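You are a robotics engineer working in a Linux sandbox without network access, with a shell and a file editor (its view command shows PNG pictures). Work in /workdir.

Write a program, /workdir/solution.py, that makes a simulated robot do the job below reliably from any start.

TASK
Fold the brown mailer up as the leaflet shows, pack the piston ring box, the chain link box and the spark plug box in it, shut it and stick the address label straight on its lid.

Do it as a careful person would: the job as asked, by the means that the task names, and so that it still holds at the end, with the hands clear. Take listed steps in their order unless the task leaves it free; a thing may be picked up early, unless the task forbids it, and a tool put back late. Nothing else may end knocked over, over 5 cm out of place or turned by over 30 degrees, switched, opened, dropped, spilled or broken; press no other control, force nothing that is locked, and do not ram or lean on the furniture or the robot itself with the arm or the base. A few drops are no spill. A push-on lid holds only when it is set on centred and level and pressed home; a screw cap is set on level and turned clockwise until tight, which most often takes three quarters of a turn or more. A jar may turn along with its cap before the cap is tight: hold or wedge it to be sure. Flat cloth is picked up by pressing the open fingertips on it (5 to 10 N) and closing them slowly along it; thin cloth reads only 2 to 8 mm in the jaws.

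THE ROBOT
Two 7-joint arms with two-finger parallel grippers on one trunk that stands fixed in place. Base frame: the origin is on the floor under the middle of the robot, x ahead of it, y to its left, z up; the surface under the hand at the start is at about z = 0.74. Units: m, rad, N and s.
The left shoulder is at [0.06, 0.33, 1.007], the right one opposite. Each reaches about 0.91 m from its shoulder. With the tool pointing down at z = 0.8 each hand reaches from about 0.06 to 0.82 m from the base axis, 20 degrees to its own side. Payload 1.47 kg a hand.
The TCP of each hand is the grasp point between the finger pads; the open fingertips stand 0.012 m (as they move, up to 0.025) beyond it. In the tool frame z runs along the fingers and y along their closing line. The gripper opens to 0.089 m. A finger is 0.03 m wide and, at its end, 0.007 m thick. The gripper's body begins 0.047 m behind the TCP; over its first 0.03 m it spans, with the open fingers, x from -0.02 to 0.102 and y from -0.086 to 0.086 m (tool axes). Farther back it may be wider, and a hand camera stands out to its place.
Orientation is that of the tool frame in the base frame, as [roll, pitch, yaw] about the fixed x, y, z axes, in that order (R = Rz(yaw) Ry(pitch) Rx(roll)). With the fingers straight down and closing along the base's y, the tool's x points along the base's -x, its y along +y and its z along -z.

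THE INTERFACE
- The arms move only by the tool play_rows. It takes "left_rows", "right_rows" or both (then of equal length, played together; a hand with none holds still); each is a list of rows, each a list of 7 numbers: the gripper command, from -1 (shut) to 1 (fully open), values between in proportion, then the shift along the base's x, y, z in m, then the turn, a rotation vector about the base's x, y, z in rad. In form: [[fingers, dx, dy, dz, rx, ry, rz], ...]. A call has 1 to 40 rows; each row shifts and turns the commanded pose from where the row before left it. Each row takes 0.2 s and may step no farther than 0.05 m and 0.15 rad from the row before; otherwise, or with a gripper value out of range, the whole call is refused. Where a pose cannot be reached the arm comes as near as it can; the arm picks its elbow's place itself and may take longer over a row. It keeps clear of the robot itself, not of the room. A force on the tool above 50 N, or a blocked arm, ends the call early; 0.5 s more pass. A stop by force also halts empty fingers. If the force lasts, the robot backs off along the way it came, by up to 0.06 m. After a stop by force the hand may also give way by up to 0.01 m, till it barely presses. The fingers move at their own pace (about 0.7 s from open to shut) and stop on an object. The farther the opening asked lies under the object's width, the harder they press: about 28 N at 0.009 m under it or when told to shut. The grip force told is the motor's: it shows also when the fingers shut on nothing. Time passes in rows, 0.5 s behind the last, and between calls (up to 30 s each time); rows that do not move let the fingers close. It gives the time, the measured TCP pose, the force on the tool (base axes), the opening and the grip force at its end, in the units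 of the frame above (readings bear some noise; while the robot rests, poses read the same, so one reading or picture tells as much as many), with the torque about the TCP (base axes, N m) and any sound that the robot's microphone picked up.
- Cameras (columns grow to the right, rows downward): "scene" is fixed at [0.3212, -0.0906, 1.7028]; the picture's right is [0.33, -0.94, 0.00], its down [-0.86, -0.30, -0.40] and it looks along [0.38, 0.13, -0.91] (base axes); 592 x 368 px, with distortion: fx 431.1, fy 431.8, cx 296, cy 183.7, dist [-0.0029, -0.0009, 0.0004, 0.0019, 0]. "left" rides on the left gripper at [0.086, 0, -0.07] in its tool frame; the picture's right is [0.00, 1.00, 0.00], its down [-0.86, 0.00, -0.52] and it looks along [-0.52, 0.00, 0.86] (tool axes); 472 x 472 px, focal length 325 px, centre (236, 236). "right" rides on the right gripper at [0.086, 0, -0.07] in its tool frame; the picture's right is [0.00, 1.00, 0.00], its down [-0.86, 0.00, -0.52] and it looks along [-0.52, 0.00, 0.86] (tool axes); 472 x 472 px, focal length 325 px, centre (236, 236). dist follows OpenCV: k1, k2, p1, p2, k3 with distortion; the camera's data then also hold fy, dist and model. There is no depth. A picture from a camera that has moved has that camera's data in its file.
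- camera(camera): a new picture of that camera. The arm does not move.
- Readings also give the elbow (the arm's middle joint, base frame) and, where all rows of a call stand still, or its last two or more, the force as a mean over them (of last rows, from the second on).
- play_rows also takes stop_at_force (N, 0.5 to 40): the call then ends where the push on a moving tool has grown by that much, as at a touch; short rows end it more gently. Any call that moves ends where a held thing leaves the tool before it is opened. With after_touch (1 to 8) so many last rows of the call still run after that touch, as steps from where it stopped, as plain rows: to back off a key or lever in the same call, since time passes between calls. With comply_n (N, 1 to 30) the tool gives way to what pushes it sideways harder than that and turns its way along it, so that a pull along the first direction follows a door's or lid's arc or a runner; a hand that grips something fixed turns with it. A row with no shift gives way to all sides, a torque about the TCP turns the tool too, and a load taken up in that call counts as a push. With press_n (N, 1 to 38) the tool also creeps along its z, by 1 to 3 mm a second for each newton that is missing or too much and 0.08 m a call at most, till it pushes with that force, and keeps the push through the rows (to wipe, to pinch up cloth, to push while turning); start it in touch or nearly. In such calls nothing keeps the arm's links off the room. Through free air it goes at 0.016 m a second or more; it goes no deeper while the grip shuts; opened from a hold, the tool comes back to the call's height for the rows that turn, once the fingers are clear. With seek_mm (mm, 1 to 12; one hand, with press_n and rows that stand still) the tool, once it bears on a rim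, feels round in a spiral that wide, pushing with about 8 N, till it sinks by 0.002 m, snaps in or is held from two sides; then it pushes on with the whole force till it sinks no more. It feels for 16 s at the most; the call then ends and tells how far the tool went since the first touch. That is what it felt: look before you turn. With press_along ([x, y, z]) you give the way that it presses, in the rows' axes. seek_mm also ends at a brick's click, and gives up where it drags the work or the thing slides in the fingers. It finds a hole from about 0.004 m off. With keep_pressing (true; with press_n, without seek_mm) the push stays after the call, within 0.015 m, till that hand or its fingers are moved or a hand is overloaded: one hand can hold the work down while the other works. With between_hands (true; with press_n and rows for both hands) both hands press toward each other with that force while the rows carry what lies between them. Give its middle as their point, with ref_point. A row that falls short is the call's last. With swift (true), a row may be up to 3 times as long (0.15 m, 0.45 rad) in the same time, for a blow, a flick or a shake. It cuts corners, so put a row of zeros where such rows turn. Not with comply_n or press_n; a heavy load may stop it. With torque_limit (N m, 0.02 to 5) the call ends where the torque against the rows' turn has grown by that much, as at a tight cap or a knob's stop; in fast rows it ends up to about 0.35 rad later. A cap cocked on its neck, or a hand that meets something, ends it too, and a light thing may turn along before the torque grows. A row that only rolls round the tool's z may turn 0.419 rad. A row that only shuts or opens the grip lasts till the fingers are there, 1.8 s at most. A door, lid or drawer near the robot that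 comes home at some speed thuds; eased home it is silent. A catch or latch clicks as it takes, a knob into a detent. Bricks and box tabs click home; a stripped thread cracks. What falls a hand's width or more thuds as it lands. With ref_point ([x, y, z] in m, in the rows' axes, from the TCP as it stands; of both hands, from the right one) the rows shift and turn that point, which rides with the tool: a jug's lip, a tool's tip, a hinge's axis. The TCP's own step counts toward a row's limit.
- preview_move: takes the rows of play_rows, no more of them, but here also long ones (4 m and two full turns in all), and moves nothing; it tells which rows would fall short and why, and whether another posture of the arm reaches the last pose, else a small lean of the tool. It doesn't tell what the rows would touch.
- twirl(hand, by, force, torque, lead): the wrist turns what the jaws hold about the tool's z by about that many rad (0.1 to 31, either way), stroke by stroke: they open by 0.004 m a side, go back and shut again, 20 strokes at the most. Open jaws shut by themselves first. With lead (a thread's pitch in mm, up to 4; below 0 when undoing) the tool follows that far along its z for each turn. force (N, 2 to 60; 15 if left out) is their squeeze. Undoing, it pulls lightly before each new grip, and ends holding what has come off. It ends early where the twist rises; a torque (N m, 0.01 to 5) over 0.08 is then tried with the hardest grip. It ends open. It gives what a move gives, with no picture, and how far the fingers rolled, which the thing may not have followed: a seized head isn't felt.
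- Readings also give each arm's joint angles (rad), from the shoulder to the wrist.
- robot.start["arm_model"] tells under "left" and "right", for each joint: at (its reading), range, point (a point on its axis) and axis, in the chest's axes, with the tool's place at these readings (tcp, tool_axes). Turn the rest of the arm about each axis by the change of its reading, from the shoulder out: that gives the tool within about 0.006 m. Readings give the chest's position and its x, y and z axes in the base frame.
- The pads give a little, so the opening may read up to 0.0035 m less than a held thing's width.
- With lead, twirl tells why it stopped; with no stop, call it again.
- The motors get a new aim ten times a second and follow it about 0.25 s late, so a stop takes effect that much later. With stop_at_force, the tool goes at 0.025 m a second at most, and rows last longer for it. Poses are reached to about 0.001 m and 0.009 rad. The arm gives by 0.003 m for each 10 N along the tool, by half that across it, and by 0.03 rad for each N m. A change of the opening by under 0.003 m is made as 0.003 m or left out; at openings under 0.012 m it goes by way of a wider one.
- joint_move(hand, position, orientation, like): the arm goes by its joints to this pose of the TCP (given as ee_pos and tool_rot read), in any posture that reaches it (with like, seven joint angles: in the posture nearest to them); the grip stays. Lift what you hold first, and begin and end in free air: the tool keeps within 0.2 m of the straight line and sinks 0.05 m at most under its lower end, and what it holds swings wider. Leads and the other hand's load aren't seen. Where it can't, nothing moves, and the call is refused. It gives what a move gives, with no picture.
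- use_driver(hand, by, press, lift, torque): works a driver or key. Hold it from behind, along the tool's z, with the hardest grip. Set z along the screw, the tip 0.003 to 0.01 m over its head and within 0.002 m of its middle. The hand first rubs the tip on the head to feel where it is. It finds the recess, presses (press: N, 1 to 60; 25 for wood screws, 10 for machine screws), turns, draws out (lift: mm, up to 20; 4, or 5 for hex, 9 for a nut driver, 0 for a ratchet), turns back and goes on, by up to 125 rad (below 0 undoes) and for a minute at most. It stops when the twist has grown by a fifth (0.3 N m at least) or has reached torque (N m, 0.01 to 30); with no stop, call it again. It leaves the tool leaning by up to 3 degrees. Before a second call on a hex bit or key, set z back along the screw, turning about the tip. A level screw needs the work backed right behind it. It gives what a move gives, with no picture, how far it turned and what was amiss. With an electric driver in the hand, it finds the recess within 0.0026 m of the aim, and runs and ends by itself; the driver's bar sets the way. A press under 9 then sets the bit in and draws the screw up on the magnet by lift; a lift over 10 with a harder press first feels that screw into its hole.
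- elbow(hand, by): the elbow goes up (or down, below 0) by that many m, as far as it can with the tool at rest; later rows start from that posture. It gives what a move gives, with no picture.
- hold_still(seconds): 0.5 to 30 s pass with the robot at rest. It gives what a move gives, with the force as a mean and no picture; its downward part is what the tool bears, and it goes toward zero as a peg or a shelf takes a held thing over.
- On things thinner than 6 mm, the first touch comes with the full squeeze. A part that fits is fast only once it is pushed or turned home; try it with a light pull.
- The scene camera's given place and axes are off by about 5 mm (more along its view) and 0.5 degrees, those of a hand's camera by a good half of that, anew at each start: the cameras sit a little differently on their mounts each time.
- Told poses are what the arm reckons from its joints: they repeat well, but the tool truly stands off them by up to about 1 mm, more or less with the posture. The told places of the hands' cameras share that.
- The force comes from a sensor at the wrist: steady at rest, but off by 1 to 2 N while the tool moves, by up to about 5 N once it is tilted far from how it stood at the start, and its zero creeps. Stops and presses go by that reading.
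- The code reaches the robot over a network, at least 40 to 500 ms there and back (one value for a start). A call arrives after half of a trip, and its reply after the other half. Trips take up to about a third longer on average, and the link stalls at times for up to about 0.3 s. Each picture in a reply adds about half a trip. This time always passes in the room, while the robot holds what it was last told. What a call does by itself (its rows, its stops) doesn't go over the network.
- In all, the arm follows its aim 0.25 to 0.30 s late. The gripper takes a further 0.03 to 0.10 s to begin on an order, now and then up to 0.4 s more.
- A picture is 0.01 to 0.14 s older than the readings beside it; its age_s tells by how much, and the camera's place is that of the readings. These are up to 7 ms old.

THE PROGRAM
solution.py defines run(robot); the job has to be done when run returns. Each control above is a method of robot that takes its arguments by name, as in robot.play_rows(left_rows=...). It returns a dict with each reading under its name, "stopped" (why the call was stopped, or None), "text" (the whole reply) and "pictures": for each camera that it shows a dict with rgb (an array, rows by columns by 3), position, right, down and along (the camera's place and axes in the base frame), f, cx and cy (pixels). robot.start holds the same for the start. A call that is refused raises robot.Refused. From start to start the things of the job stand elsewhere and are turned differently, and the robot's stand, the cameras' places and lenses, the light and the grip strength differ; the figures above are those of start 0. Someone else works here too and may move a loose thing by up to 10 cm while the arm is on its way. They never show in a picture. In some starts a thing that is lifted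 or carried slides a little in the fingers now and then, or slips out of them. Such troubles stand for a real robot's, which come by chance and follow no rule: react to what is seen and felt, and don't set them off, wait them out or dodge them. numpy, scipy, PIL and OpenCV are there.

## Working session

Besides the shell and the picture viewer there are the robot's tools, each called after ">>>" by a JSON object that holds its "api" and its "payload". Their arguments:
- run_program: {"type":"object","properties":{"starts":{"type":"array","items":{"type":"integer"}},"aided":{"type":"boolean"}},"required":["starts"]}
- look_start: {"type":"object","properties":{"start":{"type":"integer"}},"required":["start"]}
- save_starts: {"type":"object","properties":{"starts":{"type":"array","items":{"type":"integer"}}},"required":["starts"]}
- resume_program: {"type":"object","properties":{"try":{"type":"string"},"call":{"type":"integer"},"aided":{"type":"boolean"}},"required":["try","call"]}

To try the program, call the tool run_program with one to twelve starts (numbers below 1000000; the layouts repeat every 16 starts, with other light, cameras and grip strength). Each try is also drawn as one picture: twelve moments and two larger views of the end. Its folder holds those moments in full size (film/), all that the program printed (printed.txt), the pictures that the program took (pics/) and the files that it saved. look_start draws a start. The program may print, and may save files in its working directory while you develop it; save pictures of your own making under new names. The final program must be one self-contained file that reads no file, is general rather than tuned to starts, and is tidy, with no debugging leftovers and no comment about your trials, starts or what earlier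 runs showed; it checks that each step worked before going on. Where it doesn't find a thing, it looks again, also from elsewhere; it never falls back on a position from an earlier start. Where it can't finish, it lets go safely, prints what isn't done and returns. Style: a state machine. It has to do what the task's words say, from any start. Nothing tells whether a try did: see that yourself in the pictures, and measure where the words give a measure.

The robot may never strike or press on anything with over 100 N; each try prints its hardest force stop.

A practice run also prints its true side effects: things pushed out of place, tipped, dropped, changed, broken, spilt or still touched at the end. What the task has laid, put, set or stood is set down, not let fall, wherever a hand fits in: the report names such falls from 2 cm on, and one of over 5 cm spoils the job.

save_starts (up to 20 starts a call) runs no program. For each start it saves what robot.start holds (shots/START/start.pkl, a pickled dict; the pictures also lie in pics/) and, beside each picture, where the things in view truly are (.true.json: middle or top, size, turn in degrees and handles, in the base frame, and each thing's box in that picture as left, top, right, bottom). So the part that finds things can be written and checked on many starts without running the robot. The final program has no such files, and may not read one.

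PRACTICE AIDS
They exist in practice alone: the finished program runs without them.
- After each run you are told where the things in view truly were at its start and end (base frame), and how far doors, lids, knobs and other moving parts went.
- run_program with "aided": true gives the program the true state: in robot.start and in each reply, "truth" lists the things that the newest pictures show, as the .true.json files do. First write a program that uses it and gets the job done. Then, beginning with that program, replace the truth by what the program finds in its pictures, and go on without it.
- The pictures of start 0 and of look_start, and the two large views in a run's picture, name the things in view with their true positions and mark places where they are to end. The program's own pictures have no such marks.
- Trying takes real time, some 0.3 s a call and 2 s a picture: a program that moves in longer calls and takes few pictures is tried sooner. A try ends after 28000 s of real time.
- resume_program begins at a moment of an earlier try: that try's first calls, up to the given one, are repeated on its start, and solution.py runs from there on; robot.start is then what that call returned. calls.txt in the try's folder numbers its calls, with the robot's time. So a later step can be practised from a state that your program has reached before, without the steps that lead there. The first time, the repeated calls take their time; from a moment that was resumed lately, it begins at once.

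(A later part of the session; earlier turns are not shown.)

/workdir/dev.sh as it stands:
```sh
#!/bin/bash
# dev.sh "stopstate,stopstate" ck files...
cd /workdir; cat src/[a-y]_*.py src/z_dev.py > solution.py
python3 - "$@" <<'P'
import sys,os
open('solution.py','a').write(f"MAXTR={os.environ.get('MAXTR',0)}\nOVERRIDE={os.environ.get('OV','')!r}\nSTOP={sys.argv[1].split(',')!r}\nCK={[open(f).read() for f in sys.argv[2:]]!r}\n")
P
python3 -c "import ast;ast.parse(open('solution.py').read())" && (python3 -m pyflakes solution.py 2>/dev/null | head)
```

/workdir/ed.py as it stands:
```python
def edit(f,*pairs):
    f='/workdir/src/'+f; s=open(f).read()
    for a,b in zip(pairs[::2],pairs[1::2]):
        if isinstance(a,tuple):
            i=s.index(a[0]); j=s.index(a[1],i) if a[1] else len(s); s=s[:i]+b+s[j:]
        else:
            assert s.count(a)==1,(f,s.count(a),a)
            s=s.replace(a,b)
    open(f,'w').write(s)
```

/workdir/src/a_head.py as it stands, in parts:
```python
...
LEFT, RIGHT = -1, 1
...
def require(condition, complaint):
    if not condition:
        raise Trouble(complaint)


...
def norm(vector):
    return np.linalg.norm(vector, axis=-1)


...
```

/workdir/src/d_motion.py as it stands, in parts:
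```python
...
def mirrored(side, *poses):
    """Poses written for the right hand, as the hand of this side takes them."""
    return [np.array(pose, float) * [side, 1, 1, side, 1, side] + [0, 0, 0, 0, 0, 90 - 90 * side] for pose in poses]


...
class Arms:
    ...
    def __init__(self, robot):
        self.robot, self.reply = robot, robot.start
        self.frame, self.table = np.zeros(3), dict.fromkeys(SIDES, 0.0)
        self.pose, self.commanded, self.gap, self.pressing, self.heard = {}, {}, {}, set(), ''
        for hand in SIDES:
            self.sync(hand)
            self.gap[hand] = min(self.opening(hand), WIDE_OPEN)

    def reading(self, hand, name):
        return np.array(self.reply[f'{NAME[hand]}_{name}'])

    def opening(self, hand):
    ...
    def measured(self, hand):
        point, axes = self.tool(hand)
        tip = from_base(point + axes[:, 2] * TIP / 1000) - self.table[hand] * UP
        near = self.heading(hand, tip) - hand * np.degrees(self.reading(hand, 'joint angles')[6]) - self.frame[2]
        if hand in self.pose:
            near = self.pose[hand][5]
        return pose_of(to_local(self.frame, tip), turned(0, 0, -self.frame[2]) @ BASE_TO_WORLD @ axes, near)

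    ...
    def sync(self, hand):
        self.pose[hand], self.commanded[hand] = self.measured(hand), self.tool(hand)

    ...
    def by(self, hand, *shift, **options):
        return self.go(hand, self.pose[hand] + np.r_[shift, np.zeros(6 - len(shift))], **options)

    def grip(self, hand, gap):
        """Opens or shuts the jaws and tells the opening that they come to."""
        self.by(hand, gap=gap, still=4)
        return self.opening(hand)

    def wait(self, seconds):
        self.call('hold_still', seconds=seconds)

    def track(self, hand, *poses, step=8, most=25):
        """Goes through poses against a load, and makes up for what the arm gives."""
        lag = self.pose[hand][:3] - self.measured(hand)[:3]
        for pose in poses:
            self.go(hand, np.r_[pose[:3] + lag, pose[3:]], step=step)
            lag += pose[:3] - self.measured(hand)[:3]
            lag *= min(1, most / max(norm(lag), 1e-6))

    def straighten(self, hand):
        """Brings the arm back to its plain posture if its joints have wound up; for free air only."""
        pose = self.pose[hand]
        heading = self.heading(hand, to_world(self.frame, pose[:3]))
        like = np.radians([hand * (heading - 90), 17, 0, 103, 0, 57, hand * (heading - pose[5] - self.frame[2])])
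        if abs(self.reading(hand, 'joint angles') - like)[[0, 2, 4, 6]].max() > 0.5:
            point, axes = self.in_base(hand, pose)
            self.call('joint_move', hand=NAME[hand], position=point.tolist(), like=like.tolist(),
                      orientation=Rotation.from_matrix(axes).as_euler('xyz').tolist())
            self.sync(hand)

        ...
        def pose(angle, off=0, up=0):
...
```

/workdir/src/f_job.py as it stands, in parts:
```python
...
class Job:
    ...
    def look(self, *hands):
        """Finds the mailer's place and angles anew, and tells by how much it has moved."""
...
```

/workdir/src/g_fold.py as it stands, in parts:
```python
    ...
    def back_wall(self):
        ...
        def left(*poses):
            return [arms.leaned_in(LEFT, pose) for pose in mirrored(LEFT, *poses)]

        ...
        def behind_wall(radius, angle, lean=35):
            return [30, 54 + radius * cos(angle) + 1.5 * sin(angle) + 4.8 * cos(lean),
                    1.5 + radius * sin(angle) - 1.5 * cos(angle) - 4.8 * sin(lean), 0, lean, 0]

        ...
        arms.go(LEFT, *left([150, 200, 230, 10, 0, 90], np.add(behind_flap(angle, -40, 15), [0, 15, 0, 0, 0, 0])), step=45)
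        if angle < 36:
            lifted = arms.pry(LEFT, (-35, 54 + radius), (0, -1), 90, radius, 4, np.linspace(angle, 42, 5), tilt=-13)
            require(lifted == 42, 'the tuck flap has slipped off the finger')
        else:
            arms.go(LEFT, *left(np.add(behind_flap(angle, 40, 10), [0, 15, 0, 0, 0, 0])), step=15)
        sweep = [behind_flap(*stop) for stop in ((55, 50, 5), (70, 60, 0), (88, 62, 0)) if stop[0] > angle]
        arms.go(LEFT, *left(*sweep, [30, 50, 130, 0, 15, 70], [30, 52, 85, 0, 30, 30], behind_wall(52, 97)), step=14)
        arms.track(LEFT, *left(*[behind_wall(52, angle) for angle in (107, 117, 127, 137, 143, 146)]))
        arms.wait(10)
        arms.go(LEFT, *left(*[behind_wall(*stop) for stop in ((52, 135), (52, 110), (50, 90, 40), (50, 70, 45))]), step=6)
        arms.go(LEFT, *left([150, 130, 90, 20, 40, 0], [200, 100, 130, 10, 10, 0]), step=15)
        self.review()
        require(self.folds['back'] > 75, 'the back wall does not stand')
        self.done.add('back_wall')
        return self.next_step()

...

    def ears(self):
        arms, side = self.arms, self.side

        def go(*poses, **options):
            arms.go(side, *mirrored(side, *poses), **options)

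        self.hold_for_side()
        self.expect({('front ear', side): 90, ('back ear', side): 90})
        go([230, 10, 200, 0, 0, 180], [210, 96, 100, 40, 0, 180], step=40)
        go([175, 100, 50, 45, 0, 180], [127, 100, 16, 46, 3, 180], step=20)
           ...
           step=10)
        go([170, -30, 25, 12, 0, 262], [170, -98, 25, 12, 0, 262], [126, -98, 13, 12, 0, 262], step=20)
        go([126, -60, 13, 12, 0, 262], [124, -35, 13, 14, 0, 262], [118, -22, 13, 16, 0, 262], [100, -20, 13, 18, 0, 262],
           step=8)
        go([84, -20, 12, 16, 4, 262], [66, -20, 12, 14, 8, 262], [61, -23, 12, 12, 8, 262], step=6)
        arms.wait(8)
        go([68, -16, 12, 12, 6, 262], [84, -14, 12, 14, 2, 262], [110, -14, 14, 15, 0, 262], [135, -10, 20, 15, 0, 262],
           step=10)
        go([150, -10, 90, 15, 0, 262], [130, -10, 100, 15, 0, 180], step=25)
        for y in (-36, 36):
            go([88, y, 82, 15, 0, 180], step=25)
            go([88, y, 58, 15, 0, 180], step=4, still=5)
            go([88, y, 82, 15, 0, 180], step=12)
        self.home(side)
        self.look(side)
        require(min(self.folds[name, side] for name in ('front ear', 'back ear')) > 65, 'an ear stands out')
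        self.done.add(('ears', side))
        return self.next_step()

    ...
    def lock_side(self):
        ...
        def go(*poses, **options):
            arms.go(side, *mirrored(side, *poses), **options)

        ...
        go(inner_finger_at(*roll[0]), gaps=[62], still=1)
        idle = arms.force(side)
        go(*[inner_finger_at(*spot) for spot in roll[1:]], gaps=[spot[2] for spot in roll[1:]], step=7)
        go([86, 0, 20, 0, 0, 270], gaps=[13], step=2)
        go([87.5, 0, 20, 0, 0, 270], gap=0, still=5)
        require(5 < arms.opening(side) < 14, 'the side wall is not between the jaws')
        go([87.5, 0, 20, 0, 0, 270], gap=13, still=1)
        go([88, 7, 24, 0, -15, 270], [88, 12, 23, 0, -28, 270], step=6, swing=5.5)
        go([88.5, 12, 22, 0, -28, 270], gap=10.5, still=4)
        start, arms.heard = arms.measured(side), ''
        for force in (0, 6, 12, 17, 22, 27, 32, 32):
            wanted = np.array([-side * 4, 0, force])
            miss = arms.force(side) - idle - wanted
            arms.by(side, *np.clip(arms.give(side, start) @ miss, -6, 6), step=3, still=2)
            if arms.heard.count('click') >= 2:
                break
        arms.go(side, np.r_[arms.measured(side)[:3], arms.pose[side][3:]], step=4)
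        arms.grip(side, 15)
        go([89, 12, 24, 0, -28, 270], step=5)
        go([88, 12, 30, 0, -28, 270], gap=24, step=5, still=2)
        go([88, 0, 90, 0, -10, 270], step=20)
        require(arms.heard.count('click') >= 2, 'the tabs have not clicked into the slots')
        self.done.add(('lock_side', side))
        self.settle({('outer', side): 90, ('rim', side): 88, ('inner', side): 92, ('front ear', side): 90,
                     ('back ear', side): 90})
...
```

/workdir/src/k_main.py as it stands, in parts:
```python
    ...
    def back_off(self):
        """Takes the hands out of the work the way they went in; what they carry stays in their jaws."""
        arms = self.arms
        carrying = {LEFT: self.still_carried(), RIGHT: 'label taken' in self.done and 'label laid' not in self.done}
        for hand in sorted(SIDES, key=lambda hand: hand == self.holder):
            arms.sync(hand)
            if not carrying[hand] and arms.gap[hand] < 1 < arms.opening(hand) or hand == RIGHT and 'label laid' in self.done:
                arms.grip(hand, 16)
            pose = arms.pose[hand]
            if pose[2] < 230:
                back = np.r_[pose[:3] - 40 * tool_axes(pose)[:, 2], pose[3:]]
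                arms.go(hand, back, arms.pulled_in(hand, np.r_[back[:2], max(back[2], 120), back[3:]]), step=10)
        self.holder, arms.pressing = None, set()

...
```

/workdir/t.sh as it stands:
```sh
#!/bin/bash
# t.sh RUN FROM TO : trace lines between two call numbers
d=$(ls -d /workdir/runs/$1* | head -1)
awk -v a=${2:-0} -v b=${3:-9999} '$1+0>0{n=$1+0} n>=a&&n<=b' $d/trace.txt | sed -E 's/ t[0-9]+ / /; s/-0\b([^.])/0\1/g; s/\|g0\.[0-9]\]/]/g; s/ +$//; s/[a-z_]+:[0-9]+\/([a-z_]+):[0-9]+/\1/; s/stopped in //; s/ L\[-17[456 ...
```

```bash
cd /workdir; W=200 ./t.sh 088_start13 172 193; W=200 ./t.sh 088_start3 255 262
```

```text
172 press L[-36 -4 4|0 -2 26] M 0 0 0 0
  LOOK (1,) err 0.0 0.3 0.4 FR=86/86 Lfr=-14/-13 Rfr=-13/-13 BA=83/81 LI=-25/-23 TU=2/1 Lba=-11/-10 Rba=-10/-10 cpu0.6
174 ears:1237 L[-36 -4 4|0 -2 27] R[210 96 101|1 0 2] M 0 0 0 0
175 ears:1238 L[-36 -4 4|-1 -2 27] R[127 99 17|1 -1 1] M 0 0 0 0
176 ears:1239 L[-36 -4 4|-1 -2 26] R[102 20 14|1 0 1] M 0 0 0 0 BA=88 Rba=86
177 ears:1241 L[-36 -4 4|0 -2 26] R[61 22 13|1 -1 1] M 0 0 0 0 BA=78 Rba=148
178 wait L[-36 -4 4|0 -2 26] R[61 22 13|0 0 1] M 0 0 0 0
179 ears:1243 L[-36 -4 4|0 -2 26] R[135 -11 19|0 0 0] M 0 0 0 0 Rba=88
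180 ears:1245 L[-36 -4 4|-1 -1 26] R[126 -99 13|1 0 0] M 0 0 0 0
181 ears:1246 L[-36 -4 4|-1 -1 26] R[99 -21 14|2 0 0] M 0 0 0 0 Rfr=89
182 ears:1248 L[-36 -4 4|-1 -1 26] R[61 -23 13|1 1 0] M 0 0 0 0 FR=83 Rfr=153
183 wait L[-36 -4 4|-1 -1 26] R[61 -24 13|0 1 0] M 0 0 0 0
184 ears:1250 L[-36 -4 4|-1 -1 26] R[135 -11 20|0 0 0] M 0 0 0 0 Rfr=91
185 ears:1252 L[-36 -4 4|-1 0 25] R[129 -11 100|0 0 0] M 0 0 0 0
186 ears:1254 L[-36 -4 4|-1 -1 25] R[87 -37 83|0 0 1] M 0 0 0 0
187 ears:1255 L[-36 -4 4|-1 -1 26] R[87 -34 63|0 2 7] M 0 0 0 0 FR=85
188 ears:1256 L[-36 -4 4|-1 -1 26] R[88 -37 83|0 0 0] M 0 0 0 0 FR=83
189 ears:1254 L[-36 -4 4|-1 -1 26] R[88 35 82|0 0 0] M 0 0 0 0
190 ears:1255 L[-36 -4 4|-1 0 26] R[88 37 63|2 -2 9] M 0 0 0 0 BA=76
191 ears:1256 L[-36 -4 4|-1 -1 25] R[88 35 83|0 0 0] M 0 0 0 0
192 home L[-36 -4 4|-1 -1 25] M 0 0 0 0
193 straighte L[-36 -4 4|-1 -1 26] M 0 0 0 0  joint_move
255 ears:1252 L[-36 -5 5|0 -1 29] R[130 -10 101|0 0 0] M 0 0 0 0
256 ears:1254 L[-36 -5 5|0 0 28] R[88 -36 81|0 0 -1] M 0 0 0 0
257 ears:1255 L[-36 -5 5|0 0 29] R[88 -33 62|1 1 7] M 0 0 0 0 FR=85
258 ears:1256 L[-36 -5 5|0 0 29] R[88 -36 83|0 0 0] M 0 0 0 0 FR=84
259 ears:1254 L[-36 -5 5|0 0 29] R[89 37 82|0 0 -1] M 0 0 0 0
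260 ears:1255 L[-36 -5 5|0 0 28] R[88 38 64|1 -3 10] M 0 0 0 0 BA=77
261 ears:1256 L[-36 -5 5|0 0 28] R[88 36 82|0 0 -1] M 0 0 0 0
262 home L[-36 -5 5|0 0 29] M 0 0 0 0
```

```bash
cd /workdir; W=200 ./t.sh 088_start13 148 154; W=200 ./t.sh 088_start3 218 223;  grep -n "back_wall" runs/086_start0/trace.txt | tail -8 | cut -c1-170; W=200 ./t.sh 088_start13 96 99
```

```text
148 track L[-31 31 43|2 9 4] R[1 -23 7|1 -2 24] M 1 -1 0 0 BA=121 LI=-12
149 track L[-31 22 37|0 10 8] R[1 -23 7|1 -2 23] M 1 -1 0 0 BA=133 LI=-33
150 track L[-31 19 35|-3 9 14] R[1 -23 7|1 -2 23] M 1 -1 0 0 BA=137 LI=-40 Lba=-4 Rba=-4
151 track L[-31 17 32|-4 9 18] R[1 -23 7|1 -2 23] M 1 -1 0 0 BA=142 LI=-47 Lba=-12 Rba=-12
152 wait L[-31 15 29|-3 7 16] R[1 -23 7|1 -2 23] M 1 -1 0 0 BA=145 LI=-52 Lba=-24 Rba=-24
153 back_wall:1218 L[-30 76 45|0 1 1] R[1 -23 7|1 -1 23] M 1 -1 0 0 BA=96 LI=-24 Lba=-10
154 back_wall:1219 L[-199 100 130|0 0 0] R[1 -23 7|1 -1 22] M 1 -1 0 0 BA=82 Rba=-10
218 track L[-30 21 37|0 8 8] R[1 -22 7|0 -1 22] M 0 -1 0 0 BA=134 LI=-35
219 track L[-30 19 34|-1 7 15] R[1 -22 8|1 -1 23] M 0 -1 0 0 BA=138 LI=-41 Lba=-6 Rba=-6
220 track L[-30 16 31|-2 7 20] R[1 -22 8|1 -1 22] M 0 -1 0 0 BA=143 LI=-48 Lba=-16 Rba=-16
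221 wait L[-30 14 29|-2 6 15] R[1 -22 7|1 -1 23] M 0 -1 0 0 BA=147 LI=-54 Lba=-28 Rba=-28
222 back_wall:1218 L[-30 76 45|0 0 0] R[1 -22 7|1 -1 23] M 0 -1 0 0 BA=92 LI=-25 Lba=-13
223 back_wall:1219 L[-200 101 130|0 0 0] R[1 -22 7|0 -1 23] M 0 -1 0 0 BA=83 Rba=-13
120:129 t282 back_wall:1208/track:586 L[-29 31 43|0 9 2|g0.0] R[1 -23 8|1 -2 23|g0.0] M -0 -1 1 0 BA=121 LI=-13  
121:130 t284 back_wall:1208/track:586 L[-30 22 37|0 11 4|g0.0] R[1 -23 8|0 -2 23|g0.0] M -0 -1 1 0 BA=132 LI=-32  
122:131 t285 back_wall:1208/track:586 L[-30 18 33|1 12 9|g0.0] R[1 -23 8|0 -2 22|g0.0] M -0 -1 1 0 BA=139 LI=-42 Lba=-7 Rba=-7  
123:132 t286 back_wall:1208/track:586 L[-30 15 30|1 12 16|g0.0] R[1 -23 8|1 -3 23|g0.0] M -0 -1 1 0 BA=144 LI=-50 Lba=-18 Rba=-18  
124:133 t287 back_wall:1208/track:586 L[-30 14 28|-0 10 20|g0.0] R[1 -23 8|0 -2 22|g0.0] M -0 -1 1 0 BA=147 LI=-54 Lba=-27 Rba=-27  
125:134 t297 back_wall:1209/wait:580 L[-29 10 22|0 8 12|g0.0] R[1 -23 8|1 -3 23|g0.0] M -0 -1 1 0 BA=155 LI=-66 Lba=-59 Rba=-59  
126:135 t301 back_wall:1210 L[-31 76 45|-1 1 -1|g0.0] R[1 -23 8|0 -2 23|g0.0] M -0 -1 1 0 BA=105 LI=-31 Lba=-31  
127:136 t305 back_wall:1211 L[-200 100 130|-0 -0 -0|g0.0] R[1 -23 8|0 -1 23|g0.0] M -0 -1 1 0 BA=88 Rba=-31  
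96 front_wal:1164 L[19 34 9|0 5 31] R[40 -139 1|0 0 0] M 1 0 0 0
97 front_wal:1165 L[19 34 9|0 5 30] R[39 -33 28|4 -10 15] M 1 0 0 0 FR=144 Lfr=-18 Rfr=-18
98 wait L[19 34 9|0 5 30] R[39 -31 26|2 -6 10] M 1 0 0 0 FR=147 Lfr=-28 Rfr=-28
99 front_wal:1168 L[19 34 9|-1 4 31] R[120 -76 120|0 0 0] M 1 0 0 0 FR=88 Lfr=-13 Rfr=-13
```

```bash
cd /workdir; W=170 ./t.sh 088_start0 262 270; W=170 ./t.sh 088_start13 310 313; W=170 ./t.sh 088_start9 255 262
```

```text
264 look L[-179 1 230|0 0 0] M -2 -4 0 0
  LOOK () err 0.2 -0.5 0.0 FR=87/82 Lfr=-17/-13 Rfr=90/87 BA=80/80 LI=-24/-25 TU=0/1 Lba=-9/-10 Rba=90/85 Rou=52/51 Rri=52/33 Rin=92/82 cpu3.0
STATE lock_side 264 1
265 hold_down L[-39 -12 110|0 -1 0] R[176 13 250|0 0 0|g24.3] M 0 0 0 0
  LOOK (1,) err -0.1 0.1 -0.1 FR=87/82 Lfr=-17/-13 Rfr=90/87 BA=80/80 LI=-24/-25 TU=0/1 Lba=-9/-10 Rba=90/85 Rou=52/51 Rri=52/33 Rin=92/82 cpu0.7
267 press L[-39 -11 5|0 0 0] R[177 13 250|-1 0 0|g24.3] M 0 0 0 0
268 press L[-37 -8 4|-4 -8 25] M 1 2 0 0
269 press L[-38 -8 5|-1 -2 4] R[177 13 250|0 0 0|g24.3] M 1 2 0 0 row 7 (left hand): the force on the tool passed i
TROUBLE a move was cut short (row 7 (left hand): the force on the tool passed its limit at 52 N (the readings are from after the stop); the commanded pose is now the meas
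STATE recover 269 1
270 back_off L[-43 -8 119|0 -1 0] R[177 12 250|0 0 0|g24.3] M 1 2 0 0
310 look L[-181 0 224|0 0 0] M -3 -4 0 0
  LOOK () err -0.1 -0.1 0.3 FR=83/83 Lfr=-13/-13 Rfr=90/89 BA=81/80 LI=-26/-25 TU=2/1 Lba=-10/-10 Rba=90/85 Rou=51/51 Rri=50/34 Rin=66/81 cpu2.9
STATE lock_side 310 1
311 hold_down L[-40 -13 104|0 0 0] R[179 14 250|0 0 1|g24.3] M 0 0 0 0
  LOOK (1,) err 0.1 0.1 0.3 FR=83/83 Lfr=-13/-13 Rfr=90/89 BA=81/80 LI=-26/-25 TU=2/1 Lba=-9/-10 Rba=90/85 Rou=52/51 Rri=50/34 Rin=66/81 cpu0.7
313 press L[-40 -13 5|-1 -1 2] R[178 14 250|1 0 1|g24.3] M 0 0 0 0 row 4 (left hand): the force on the tool passed i
TROUBLE a move was cut short (row 4 (left hand): the force on the tool passed its limit at 50 N (the readings are from after the stop); the commanded pose is now the meas
END recover 313
255 look L[-38 -5 4|-2 -1 26] R[175 90 250|0 -1 0] M -1 -2 1 0
257 look L[-38 -5 4|-2 0 27] M -1 -2 1 0
  LOOK (1,) err -0.9 1.2 -0.5 FR=83/83 Lfr=-16/-15 Rfr=90/90 BA=75/74 LI=-25/-25 TU=0/1 Lba=-10/-10 Rba=90/89 Rou=47/49 Rri=16/1 Rin=79/92 cpu1.3
STATE lock_side 257 1
258 lock_side:1312 L[-36 -5 4|-1 0 26] R[200 0 200|1 0 0] M 1 -1 0 0
259 lock_side:1313 L[-36 -5 4|-2 0 27] R[161 0 95|0 0 0|g62.2] M 1 -1 0 0
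260 lock_side:1315 L[-35 -5 4|0 -1 26] R[78 2 25|1 0 10|g31.4/6] M 1 -1 0 0 Rin=125 Rou=90 Rri=24
261 lock_side:1316 L[-35 -5 4|-2 0 26] R[81 2 24|-7 3 5|g23.7/20] M 1 -1 0 0 BA=75 Rri=35
262 lock_side:1317 L[-35 -5 4|-2 0 26] R[85 2 23|-4 2 3|g18.1/17] M 1 -1 0 0 Rin=124 Rri=44
TROUBLE the side wall is not between the jaws
STATE recover 262 1
```

```bash
cd /workdir; python3 - <<'P'
from ed import edit
edit('g_fold.py',
"""        arms.track(LEFT, *left(*[behind_wall(52, angle) for angle in (107, 117, 127, 137, 143, 146)]))
        arms.wait(10)
""","""        for angles in ((107, 117, 127, 137, 143, 146), (149,), (152,)):
            arms.track(LEFT, *left(*[behind_wall(52, angle) for angle in angles]))
            arms.wait(4)
""",
("        go([150, -10, 90, 15, 0, 262], [130","        self.home(side)\n        self.look(side)\n        require(min("),
"""        go([150, -10, 90, 15, 0, 262], [130, -10, 100, 15, 0, 180], step=25)
        self.right_walls()
""",
"""    def ears(self):
""","""    def right_walls(self):
        \"\"\"Draws the front and the back wall upright by the tops of their ears, which else prop the side wall open.\"\"\"
        for way in (-1, 1):
            over, *stroke = mirrored(self.side, *[[88, way * y, z, 15, 0, 180]
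                                                  for y, z in ((47, 82), (47, 60), (28, 59), (26, 80))])
            self.arms.go(self.side, over, step=25)
            self.arms.go(self.side, *stroke, step=4)

    def ears(self):
""",
("        go([88.5, 12, 22, 0, -28, 270], gap=10.5","        arms.go(side, np.r_[arms.measured(side)[:3], arms.pose[side][3:]], step=4)"),
"""        go([90, 12, 22, 0, -28, 270], still=2)
        start, arms.heard = arms.measured(side), ''
        for force in (2, 8, 14, 20, 24, 28, 32, 32):
            home = arms.heard.count('click') >= 2
            if force > 24 and not home:
                arms.grip(side, 0)
                arms.grip(side, 13)
            miss = arms.force(side) - idle - [-side * 5, 0, force]
            arms.by(side, *np.clip(arms.give(side, start) @ miss, -6, 6), step=3, still=2)
            if home:
                break
""")
edit('k_main.py',
"""            arms.sync(hand)
""","",
"            pose = arms.pose[hand]\n","            pose = arms.measured(hand)\n")
edit('d_motion.py',
"""            self.sync(hand)

    def give(""","""            self.sync(hand)
        elif norm(self.measured(hand)[:3] - pose[:3]) > 4:
            self.sync(hand)
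            self.go(hand, pose, still=1)

    def give(""",
"if its joints have wound up; for free air only.","if its joints have wound up, and to its pose; for free air.")
P
MAXTR=2 ./dev.sh none
```

```text
(no output)
```

>>> {"api": "run_program", "payload": {"starts": [13,0,9], "aided": true}}

```text
start 13: the program ran to its end; ended at 1344 s after 579 calls; force stops 0; side effects: none; picture: runs/089_start13/film.png
truly, at the start (base frame, m): brown mailer middle [0.459, -0.053, 0.741], turned -94.0 degrees; piston ring box middle [0.447, 0.264, 0.748], turned -10.0 degrees; brown mailer inside top [0.463, -0.053, 0.743], turned -94.0 degrees; chain link box middle [0.726, 0.177, 0.748], turned 61.0 degrees; spark plug box middle [0.581, 0.235, 0.75], turned -64.0 degrees; address label middle [0.638, -0.281, 0.815], turned -114.0 degrees; brown mailer right outer wall middle [0.45, -0.175, 0.741], turned to -0.0 degrees (shut 90.0, open 0.0); brown mailer right wall top middle [0.447, -0.21, 0.741], turned to 0.0 degrees (shut 90.0, open 0.0); brown mailer right front ear middle [0.367, -0.158, 0.741], turned to -0.0 degrees (shut 90.0, open 0.0); brown mailer right inner wall middle [0.445, -0.244, 0.741], turned to 0.0 degrees (shut 90.0, open 0.0); brown mailer right back ear middle [0.535, -0.17, 0.741], turned to 0.0 degrees (shut 90.0, open 0.0); brown mailer front wall middle [0.374, -0.047, 0.741], turned to 0.0 degrees (shut 90.0, open 0.0); brown mailer left inner wall middle [0.473, 0.138, 0.741], turned to 0.0 degrees (shut 90.0, open 0.0); new cylinder barrel middle [0.44, 0.428, 0.778], turned -90.0 degrees; brown mailer back wall middle [0.544, -0.059, 0.741], turned to -0.0 degrees (shut 90.0, open 0.0); brown mailer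 left wall top middle [0.47, 0.104, 0.741], turned to 0.0 degrees (shut 90.0, open 0.0)
truly, at the end (base frame, m): brown mailer middle [0.448, -0.018, 0.741], turned -90.0 degrees; address label middle [0.448, -0.049, 0.804], turned -92.0 degrees; brown mailer right wall top middle [0.448, -0.105, 0.805], turned to 81.5 degrees (shut 90.0, open 0.0); brown mailer left wall top middle [0.447, 0.07, 0.805], turned to 81.8 degrees (shut 90.0, open 0.0); brown mailer right lid wing middle [0.449, -0.095, 0.779], turned to 95.2 degrees (shut 90.0, open 0.0); brown mailer left lid wing middle [0.448, 0.06, 0.779], turned to 95.7 degrees (shut 90.0, open 0.0); brown mailer right outer wall middle [0.448, -0.109, 0.773], turned to 89.6 degrees (shut 90.0, open 0.0); brown mailer left outer wall middle [0.447, 0.073, 0.773], turned to 89.6 degrees (shut 90.0, open 0.0); brown mailer right inner wall middle [0.448, -0.101, 0.775], turned to 97.8 degrees (shut 90.0, open 0.0); brown mailer left inner wall middle [0.447, 0.066, 0.775], turned to 97.5 degrees (shut 90.0, open 0.0); brown mailer lid middle [0.448, -0.018, 0.802], turned to 91.5 degrees (shut 90.0, open 0.0); brown mailer back wall middle [0.501, -0.017, 0.773], turned to 91.0 degrees (shut 90.0, open 0.0); brown mailer front wall middle [0.393, -0.018, 0.773], turned to 89.3 degrees (shut 90.0, open 0.0); brown mailer tuck flap middle [0.396, -0.018, 0.772], turned to 88.1 degrees (shut 90.0, open 0.0); label feeder middle [0.679, -0.298, 0.777], turned -116.0 degrees; new cylinder barrel middle [0.44, 0.43, 0.778], turned -89.0 degrees
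truly, parts that move: brown mailer right outer wall turns from 90 (shut) to 0 (open) degrees: -0 at the start, -0.1 to 90.5 on the way, 89.6 at the end; brown mailer right wall top turns from 90 (shut) to 0 (open) degrees: 0 at the start, 0 to 84.6 on the way, 81.5 at the end; brown mailer right front ear turns from 90 (shut) to 0 (open) degrees: -0 at the start, -33.2 to 151.9 on the way, 89.5 at the end; brown mailer right inner wall turns from 90 (shut) to 0 (open) degrees: 0 at the start, 0 to 154.5 on the way, 97.8 at the end; brown mailer right back ear turns from 90 (shut) to 0 (open) degrees: 0 at the start, -57.8 to 150.4 on the way, 89.5 at the end; brown mailer front wall turns from 90 (shut) to 0 (open) degrees: 0 at the start, 0 to 148.3 on the way, 89.3 at the end; brown mailer left inner wall turns from 90 (shut) to 0 (open) degrees: 0 at the start, 0 to 154.6 on the way, 97.5 at the end; brown mailer back wall turns from 90 (shut) to 0 (open) degrees: -0 at the start, -0 to 155 on the way, 91 at the end
END; None; 579

start 0: the program ran to its end; ended at 1407 s after 648 calls; force stops 1, the hardest at 52 N; side effects: none; picture: runs/089_start0/film.png
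truly, at the start (base frame, m): brown mailer middle [0.573, 0.088, 0.741], turned -115.0 degrees; piston ring box middle [0.814, 0.246, 0.748], turned -128.0 degrees; brown mailer inside top [0.576, 0.086, 0.743], turned -115.0 degrees; chain link box middle [0.562, 0.331, 0.748], turned 168.0 degrees; spark plug box middle [0.79, 0.338, 0.75], turned 3.0 degrees; address label middle [0.71, -0.266, 0.815], turned -100.0 degrees; new cylinder barrel middle [0.54, 0.478, 0.778], turned -90.0 degrees; new cylinder head middle [0.667, 0.478, 0.766], turned -90.0 degrees; brown mailer left front ear middle [0.543, 0.224, 0.741], turned to -0.0 degrees (shut 90.0, open 0.0); new camshaft middle [0.53, 0.626, 0.768], turned -90.0 degrees; brown mailer right inner wall middle [0.492, -0.086, 0.741], turned to 0.0 degrees (shut 90.0, open 0.0); brown mailer left inner wall middle [0.653, 0.261, 0.741], turned to 0.0 degrees (shut 90.0, open 0.0); brown mailer right wall top middle [0.506, -0.055, 0.741], turned to 0.0 degrees (shut 90.0, open 0.0); brown mailer left wall top middle [0.639, 0.23, 0.741], turned to 0.0 degrees (shut 90.0, open 0.0); brown mailer right outer wall middle [0.521, -0.024, 0.741], turned to -0.0 degrees (shut 90.0, open 0.0); brown mailer left outer wall middle [0.624, 0.199, 0.741], turned to -0.0 degrees (shut 90.0, open 0.0)
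truly, at the end (base frame, m): brown mailer middle [0.477, 0.013, 0.741], turned -87.0 degrees; address label middle [0.482, -0.02, 0.804], turned -93.0 degrees; brown mailer right wall top middle [0.481, -0.074, 0.805], turned to 81.6 degrees (shut 90.0, open 0.0); brown mailer left wall top middle [0.472, 0.101, 0.805], turned to 79.8 degrees (shut 90.0, open 0.0); brown mailer right lid wing middle [0.482, -0.064, 0.779], turned to 95.3 degrees (shut 90.0, open 0.0); brown mailer right outer wall middle [0.482, -0.077, 0.773], turned to 89.6 degrees (shut 90.0, open 0.0); brown mailer left lid wing middle [0.474, 0.091, 0.779], turned to 94.7 degrees (shut 90.0, open 0.0); brown mailer right inner wall middle [0.481, -0.07, 0.775], turned to 97.7 degrees (shut 90.0, open 0.0); brown mailer left outer wall middle [0.472, 0.104, 0.773], turned to 89.6 degrees (shut 90.0, open 0.0); brown mailer left inner wall middle [0.472, 0.097, 0.775], turned to 99.4 degrees (shut 90.0, open 0.0); brown mailer lid middle [0.477, 0.013, 0.802], turned to 91.5 degrees (shut 90.0, open 0.0); brown mailer back wall middle [0.53, 0.016, 0.773], turned to 91.0 degrees (shut 90.0, open 0.0); brown mailer front wall middle [0.422, 0.01, 0.773], turned to 89.4 degrees (shut 90.0, open 0.0); brown mailer tuck flap middle [0.425, 0.011, 0.772], turned to 88.1 degrees (shut 90.0, open 0.0); new cylinder barrel middle [0.54, 0.478, 0.778], turned -90.0 degrees; label feeder middle [0.756, -0.275, 0.777], turned -100.0 degrees
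truly, parts that move: brown mailer left front ear turns from 90 (shut) to 0 (open) degrees: -0 at the start, -31.8 to 153.6 on the way, 89.5 at the end; brown mailer right inner wall turns from 90 (shut) to 0 (open) degrees: 0 at the start, 0 to 154.6 on the way, 97.7 at the end; brown mailer left inner wall turns from 90 (shut) to 0 (open) degrees: 0 at the start, 0 to 154.5 on the way, 99.4 at the end; brown mailer right wall top turns from 90 (shut) to 0 (open) degrees: 0 at the start, -0.1 to 84.9 on the way, 81.6 at the end; brown mailer left wall top turns from 90 (shut) to 0 (open) degrees: 0 at the start, -0.2 to 84.4 on the way, 79.8 at the end; brown mailer right outer wall turns from 90 (shut) to 0 (open) degrees: -0 at the start, -0.1 to 90.5 on the way, 89.6 at the end; brown mailer left outer wall turns from 90 (shut) to 0 (open) degrees: -0 at the start, -0 to 90.5 on the way, 89.6 at the end; brown mailer back wall turns from 90 (shut) to 0 (open) degrees: -0 at the start, -0.1 to 154 on the way, 91 at the end
The label has come to lie crooked.
lock_side@350:a move was cut short (stopped in row 4 (left hand): the forc; END; None; 648

start 9: the program ran to its end; ended at 1311 s after 583 calls; force stops 1, the hardest at 50 N; side effects: none; picture: runs/089_start9/film.png
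truly, at the start (base frame, m): brown mailer middle [0.48, 0.109, 0.741], turned -78.0 degrees; piston ring box middle [0.492, 0.396, 0.748], turned 124.0 degrees; brown mailer inside top [0.484, 0.11, 0.743], turned -78.0 degrees; chain link box middle [0.598, 0.329, 0.748], turned -26.0 degrees; spark plug box middle [0.368, 0.269, 0.75], turned 104.0 degrees; address label middle [0.66, -0.214, 0.815], turned -121.0 degrees; brown mailer right front ear middle [0.42, -0.017, 0.741], turned to -0.0 degrees (shut 90.0, open 0.0); brown mailer right wall top middle [0.512, -0.045, 0.741], turned to 0.0 degrees (shut 90.0, open 0.0); brown mailer right outer wall middle [0.505, -0.011, 0.741], turned to -0.0 degrees (shut 90.0, open 0.0); brown mailer right inner wall middle [0.519, -0.078, 0.741], turned to 0.0 degrees (shut 90.0, open 0.0); new cylinder barrel middle [0.44, 0.528, 0.778], turned -90.0 degrees; brown mailer right back ear middle [0.585, 0.017, 0.741], turned to 0.0 degrees (shut 90.0, open 0.0); brown mailer front wall middle [0.396, 0.092, 0.741], turned to 0.0 degrees (shut 90.0, open 0.0); new cylinder head middle [0.567, 0.528, 0.766], turned -90.0 degrees; brown mailer left inner wall middle [0.44, 0.297, 0.741], turned to 0.0 degrees (shut 90.0, open 0.0); brown mailer left wall top middle [0.447, 0.263, 0.741], turned to 0.0 degrees (shut 90.0, open 0.0)
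truly, at the end (base frame, m): brown mailer middle [0.448, 0.01, 0.741], turned -88.0 degrees; address label middle [0.448, -0.02, 0.804], turned -89.0 degrees; brown mailer right wall top middle [0.452, -0.077, 0.805], turned to 82.5 degrees (shut 90.0, open 0.0); brown mailer left wall top middle [0.444, 0.098, 0.805], turned to 83.8 degrees (shut 90.0, open 0.0); brown mailer right lid wing middle [0.453, -0.067, 0.779], turned to 94.6 degrees (shut 90.0, open 0.0); brown mailer right outer wall middle [0.452, -0.081, 0.773], turned to 89.6 degrees (shut 90.0, open 0.0); brown mailer left lid wing middle [0.446, 0.088, 0.779], turned to 95.2 degrees (shut 90.0, open 0.0); brown mailer left outer wall middle [0.444, 0.101, 0.773], turned to 89.6 degrees (shut 90.0, open 0.0); brown mailer right inner wall middle [0.452, -0.074, 0.774], turned to 96.8 degrees (shut 90.0, open 0.0); brown mailer left inner wall middle [0.445, 0.094, 0.774], turned to 95.5 degrees (shut 90.0, open 0.0); brown mailer lid middle [0.449, 0.01, 0.802], turned to 91.5 degrees (shut 90.0, open 0.0); brown mailer back wall middle [0.502, 0.013, 0.773], turned to 91.0 degrees (shut 90.0, open 0.0); brown mailer front wall middle [0.394, 0.008, 0.773], turned to 89.4 degrees (shut 90.0, open 0.0); brown mailer tuck flap middle [0.397, 0.008, 0.772], turned to 88.1 degrees (shut 90.0, open 0.0); label feeder middle [0.7, -0.238, 0.777], turned -121.0 degrees; new cylinder barrel middle [0.44, 0.528, 0.778], turned -90.0 degrees
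truly, parts that move: brown mailer right front ear turns from 90 (shut) to 0 (open) degrees: -0 at the start, -43.4 to 152.5 on the way, 89.5 at the end; brown mailer right wall top turns from 90 (shut) to 0 (open) degrees: 0 at the start, -0.7 to 85.7 on the way, 82.5 at the end; brown mailer right outer wall turns from 90 (shut) to 0 (open) degrees: -0 at the start, -0.1 to 90.5 on the way, 89.6 at the end; brown mailer right inner wall turns from 90 (shut) to 0 (open) degrees: 0 at the start, 0 to 154.7 on the way, 96.8 at the end; brown mailer right back ear turns from 90 (shut) to 0 (open) degrees: 0 at the start, -55.9 to 153.5 on the way, 89.5 at the end; brown mailer front wall turns from 90 (shut) to 0 (open) degrees: 0 at the start, 0 to 150.7 on the way, 89.4 at the end; brown mailer left inner wall turns from 90 (shut) to 0 (open) degrees: 0 at the start, 0 to 154.6 on the way, 95.5 at the end; brown mailer left wall top turns from 90 (shut) to 0 (open) degrees: 0 at the start, -0.4 to 86.2 on the way, 83.8 at the end
END; None; 583
```

View /workdir/runs/089_start0/film.png

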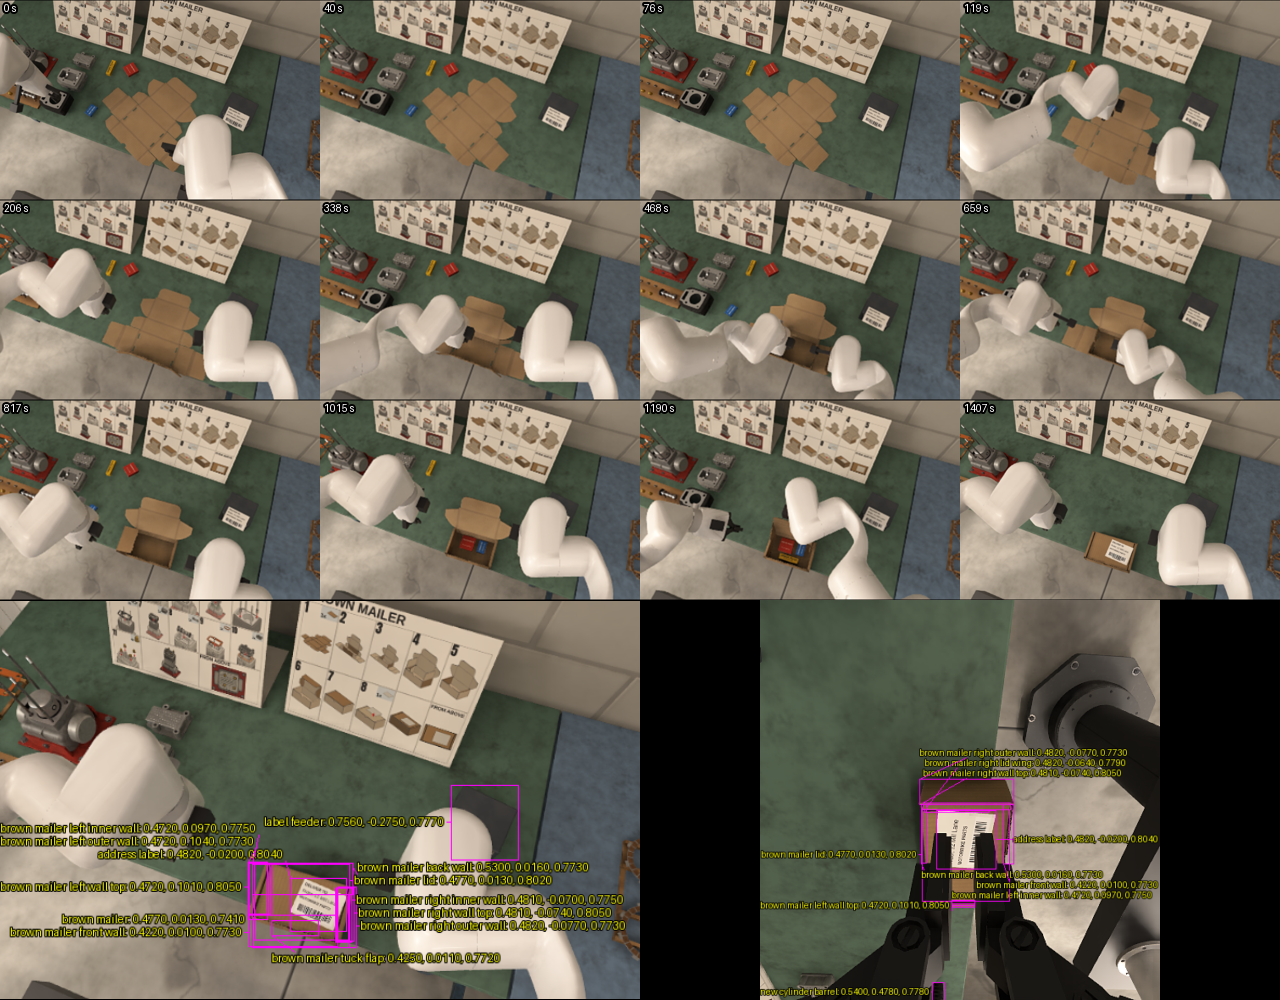

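```bash
cd /workdir; cp -r src bak089; n=$(grep "STATE take_label" runs/089_start0/trace.txt | head -1 | cut -d' ' -f3); W=150 ./t.sh 089_start0 $n $((n+36)); grep "FIT\|SEE addr" runs/089_start{13,9}/trace.txt
```

```text
588 look M 0 -6 0 0
  LOOK () err -0.8 -2.7 -0.5 LI=143/91 TU=103/88 Rwi=95/95 Lwi=95/95 cpu2.5
STATE take_label 588 -1
589 take_labe:1515 L[-408 -305 251|1 0 0|g88.8] R[33 -50 200|0 1 0|g21.6] M -235 -281 13 0
590 straighte L[-408 -305 251|1 0 0|g88.8] R[33 -50 200|0 0 0|g21.6] M -235 -281 13 0  joint_move
  FIT 266.2 710.1 -10.1 unsure 0.1 0.1 0.2 met 0.97
  SEE address label 266.2 710.1 -10.1 err 0.2 0.1 -0.1
592 take_labe:1529 L[-410 -307 251|1 0 0|g88.8] R[33 -47 74|0 0 0|g21.6] M -236 -282 13 0
593 take_labe:1530 L[-410 -307 251|1 0 0|g88.8] R[33 -17 74|0 1 0|g21.6] M -236 -282 13 0
594 take_labe:1531 L[-410 -307 251|1 0 0|g88.8] R[32 -16 78|0 1 0|g8.3] M -236 -282 13 0
595 grip L[-410 -307 251|1 0 0|g88.8] R[32 -16 78|0 1 1] M -236 -282 13 0
596 take_labe:1537 L[-410 -307 251|1 0 0|g88.8] R[29 -16 102|0 1 0] M -236 -282 13 0
597 take_labe:1539 L[-410 -307 251|1 0 0|g88.8] R[25 -16 167|-1 0 0] M -236 -282 13 0
STATE lay_label 597 -1
598 home R[314 205 167|0 1 0] M 1 3 0 0
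  LOOK (-1,) err -0.7 -3.2 -0.5 LI=134/91 cpu0.5
600 lay_label:1555 R[53 -7 143|0 1 0] M 1 3 0 0
601 lay_label:1560 L[-40 -10 190|1 -1 0] R[53 -7 143|0 0 0] M 1 3 0 0
  FIT -10.6 -4.5 8.7 -1.0 unsure 0.2 0.4 0.6 0.5 met 0.74
  LOOK (-1,) err -1.0 -3.2 -0.4 LI=138/91 cpu0.6
604 lay_label:1568 L[-39 -10 190|1 -1 0] R[64 -5 95|0 1 0] M 1 3 0 0
605 lay_label:1569 L[-39 -10 190|1 -1 0] R[63 -14 70|-1 1 3] M 0 4 0 1
606 lay_label:1571 L[0 15 72|-1 -2 4] R[63 -14 70|0 2 3] M 0 3 0 0
607 lay_label:1572 L[0 16 71|-4 -7 18] R[64 -14 70|-1 2 3] M 0 3 0 0
608 lay_label:1573 L[0 16 71|-4 -7 18] R[63 -14 72|0 2 2|g9.6] M 1 3 0 0 Rri=82
609 lay_label:1574 L[1 16 71|-4 -6 18] R[63 -44 73|-1 1 2|g9.9] M 1 3 0 0
610 lay_label:1575 L[1 16 71|-3 -6 18] R[149 -70 150|0 1 0|g9.9] M 1 3 0 0
611 lay_label:1576 L[0 15 100|1 -1 0] R[149 -70 150|0 1 0|g9.9] M 1 3 0 0
STATE smooth_label 611 -1
612 home M 1 3 0 0
613 straighte M 1 3 0 0  joint_move
  LOOK () err -0.4 -3.2 0.2 LI=135/92 cpu0.9
616 smooth_la:1586 L[-10 23 70|1 0 0] R[174 8 251|-1 1 0|g9.9] M 1 3 0 0
617 smooth_la:1587 L[-9 24 66|1 0 0] R[174 8 251|0 1 0|g9.9] M 1 3 0 0 row 5 (left hand): the force on the tool changed
618 smooth_la:1588 L[-11 24 86|1 0 0] R[174 8 251|0 1 0|g9.9] M 1 3 0 0
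619 smooth_la:1586 L[20 24 70|1 0 0] R[174 8 251|0 1 0|g9.9] M 1 3 0 0
620 smooth_la:1587 L[20 24 66|1 0 0] R[174 8 251|0 1 0|g9.9] M 1 3 0 0 row 4 (left hand): the force on the tool changed
621 smooth_la:1588 L[20 24 86|1 0 0] R[174 8 251|0 1 0|g9.9] M 1 3 0 0
622 smooth_la:1586 L[50 24 70|1 0 0] R[174 8 251|0 1 0|g9.9] M 1 3 0 0
623 smooth_la:1587 L[50 25 65|1 0 1] R[174 8 251|0 1 0|g9.9] M 2 4 0 0 row 5 (left hand): the force on the tool changed
624 smooth_la:1588 L[49 23 86|1 0 0] R[174 8 251|0 1 0|g9.9] M 2 4 0 0
runs/089_start13/trace.txt:  FIT 280.4 638.7 -24.1 unsure 0.1 0.1 0.3 met 0.97
runs/089_start13/trace.txt:  SEE address label 280.4 638.7 -24.1 err -0.6 0.7 -0.1
runs/089_start13/trace.txt:  FIT -10.7 -0.5 2.0 -5.2 unsure 0.3 0.5 0.5 0.3 met 0.80
runs/089_start13/trace.txt:  FIT 48.2 448.1 -1.9 unsure 0.2 0.1 0.3 met 0.97
runs/089_start13/trace.txt:  SEE address label 48.2 448.1 -1.9 err -0.8 0.1 0.1
runs/089_start9/trace.txt:  FIT 212.4 661.1 -31.3 unsure 0.1 0.1 0.2 met 0.97
runs/089_start9/trace.txt:  SEE address label 212.4 661.1 -31.3 err -1.6 1.1 -0.3
runs/089_start9/trace.txt:  FIT -9.6 -0.3 2.5 -5.5 unsure 0.2 0.5 0.4 0.3 met 0.79
runs/089_start9/trace.txt:  FIT 19.8 449.4 0.6 unsure 0.2 0.1 0.3 met 0.96
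runs/089_start9/trace.txt:  SEE address label 19.8 449.4 0.6 err -0.2 1.4 -0.4
```

```bash
cd /workdir; for s in 0 13 9; do n=$(grep -B1 "FIT -" runs/089_start$s/trace.txt | head -1 | cut -d' ' -f1); echo $n; ls runs/089_start$s/pics | tail -22 | grep png | tr '\n' ' '; done; grep -c . runs/089_start0/calls.txt; sed -n 600,604p runs/089_start0/calls.txt | cut -c1-150; cat mont.py
```

```text
601
642_left.png 643_right.png 647_right.png 656_left.png 659_left.png 660_left.png 671_left.png 672_right.png 702_left.png 703_right.png 705_left.png 532
575_left.png 576_right.png 579_right.png 587_left.png 590_left.png 591_left.png 602_left.png 603_right.png 633_left.png 634_right.png 636_left.png 536
578_left.png 579_right.png 582_right.png 591_left.png 594_left.png 595_left.png 606_left.png 607_right.png 637_left.png 638_right.png 640_left.png 648
600 1329.0 s play_rows
601 1330.9 s play_rows
602 1331.0 s camera
603 1331.6 s camera
604 1334.7 s play_rows
import sys, cv2, numpy as np
def mont(files,out,cols=3,scale=1.0,label=True):
    ims=[cv2.imread(f) for f in files]
    h=max(i.shape[0] for i in ims); w=max(i.shape[1] for i in ims)
    o=[]
    for f,i in zip(files,ims):
        c=np.zeros((h,w,3),np.uint8); c[:i.shape[0],:i.shape[1]]=i
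        if scale!=1: c=cv2.resize(c,None,fx=scale,fy=scale,interpolation=cv2.INTER_CUBIC if scale>1 else cv2.INTER_AREA)
        if label: cv2.putText(c,f.split('/')[-1][:-4],(4,14),cv2.FONT_HERSHEY_SIMPLEX,0.5,(0,255,255),1)
        o.append(c)
    while len(o)%cols: o.append(np.zeros_like(o[0]))
    cv2.imwrite(out,np.vstack([np.hstack(o[i:i+cols]) for i in range(0,len(o),cols)]))
if __name__=='__main__':
    mont(sys.argv[4:],sys.argv[1],int(sys.argv[2]),float(sys.argv[3]))
```

```bash
cd /workdir; python3 mont.py /tmp/m.png 2 1.2 runs/089_start0/pics/659_left.png runs/089_start13/pics/590_left.png; cat runs/089_start0/pics/659_left.json | tr -d '\n ' | cut -c1-600; ls runs/089_start0/pics | grep 659
```

```text
{"position":[0.4542,0.1691,0.9897],"right":[0.9993,0.0392,-0.0029],"down":[0.0269,-0.6286,0.7774],"along":[0.0287,-0.7768,-0.6291],"f":324.7,"cx":236.0,"cy":236.0,"age_s":0.096}
659_left.json
659_left.png
```

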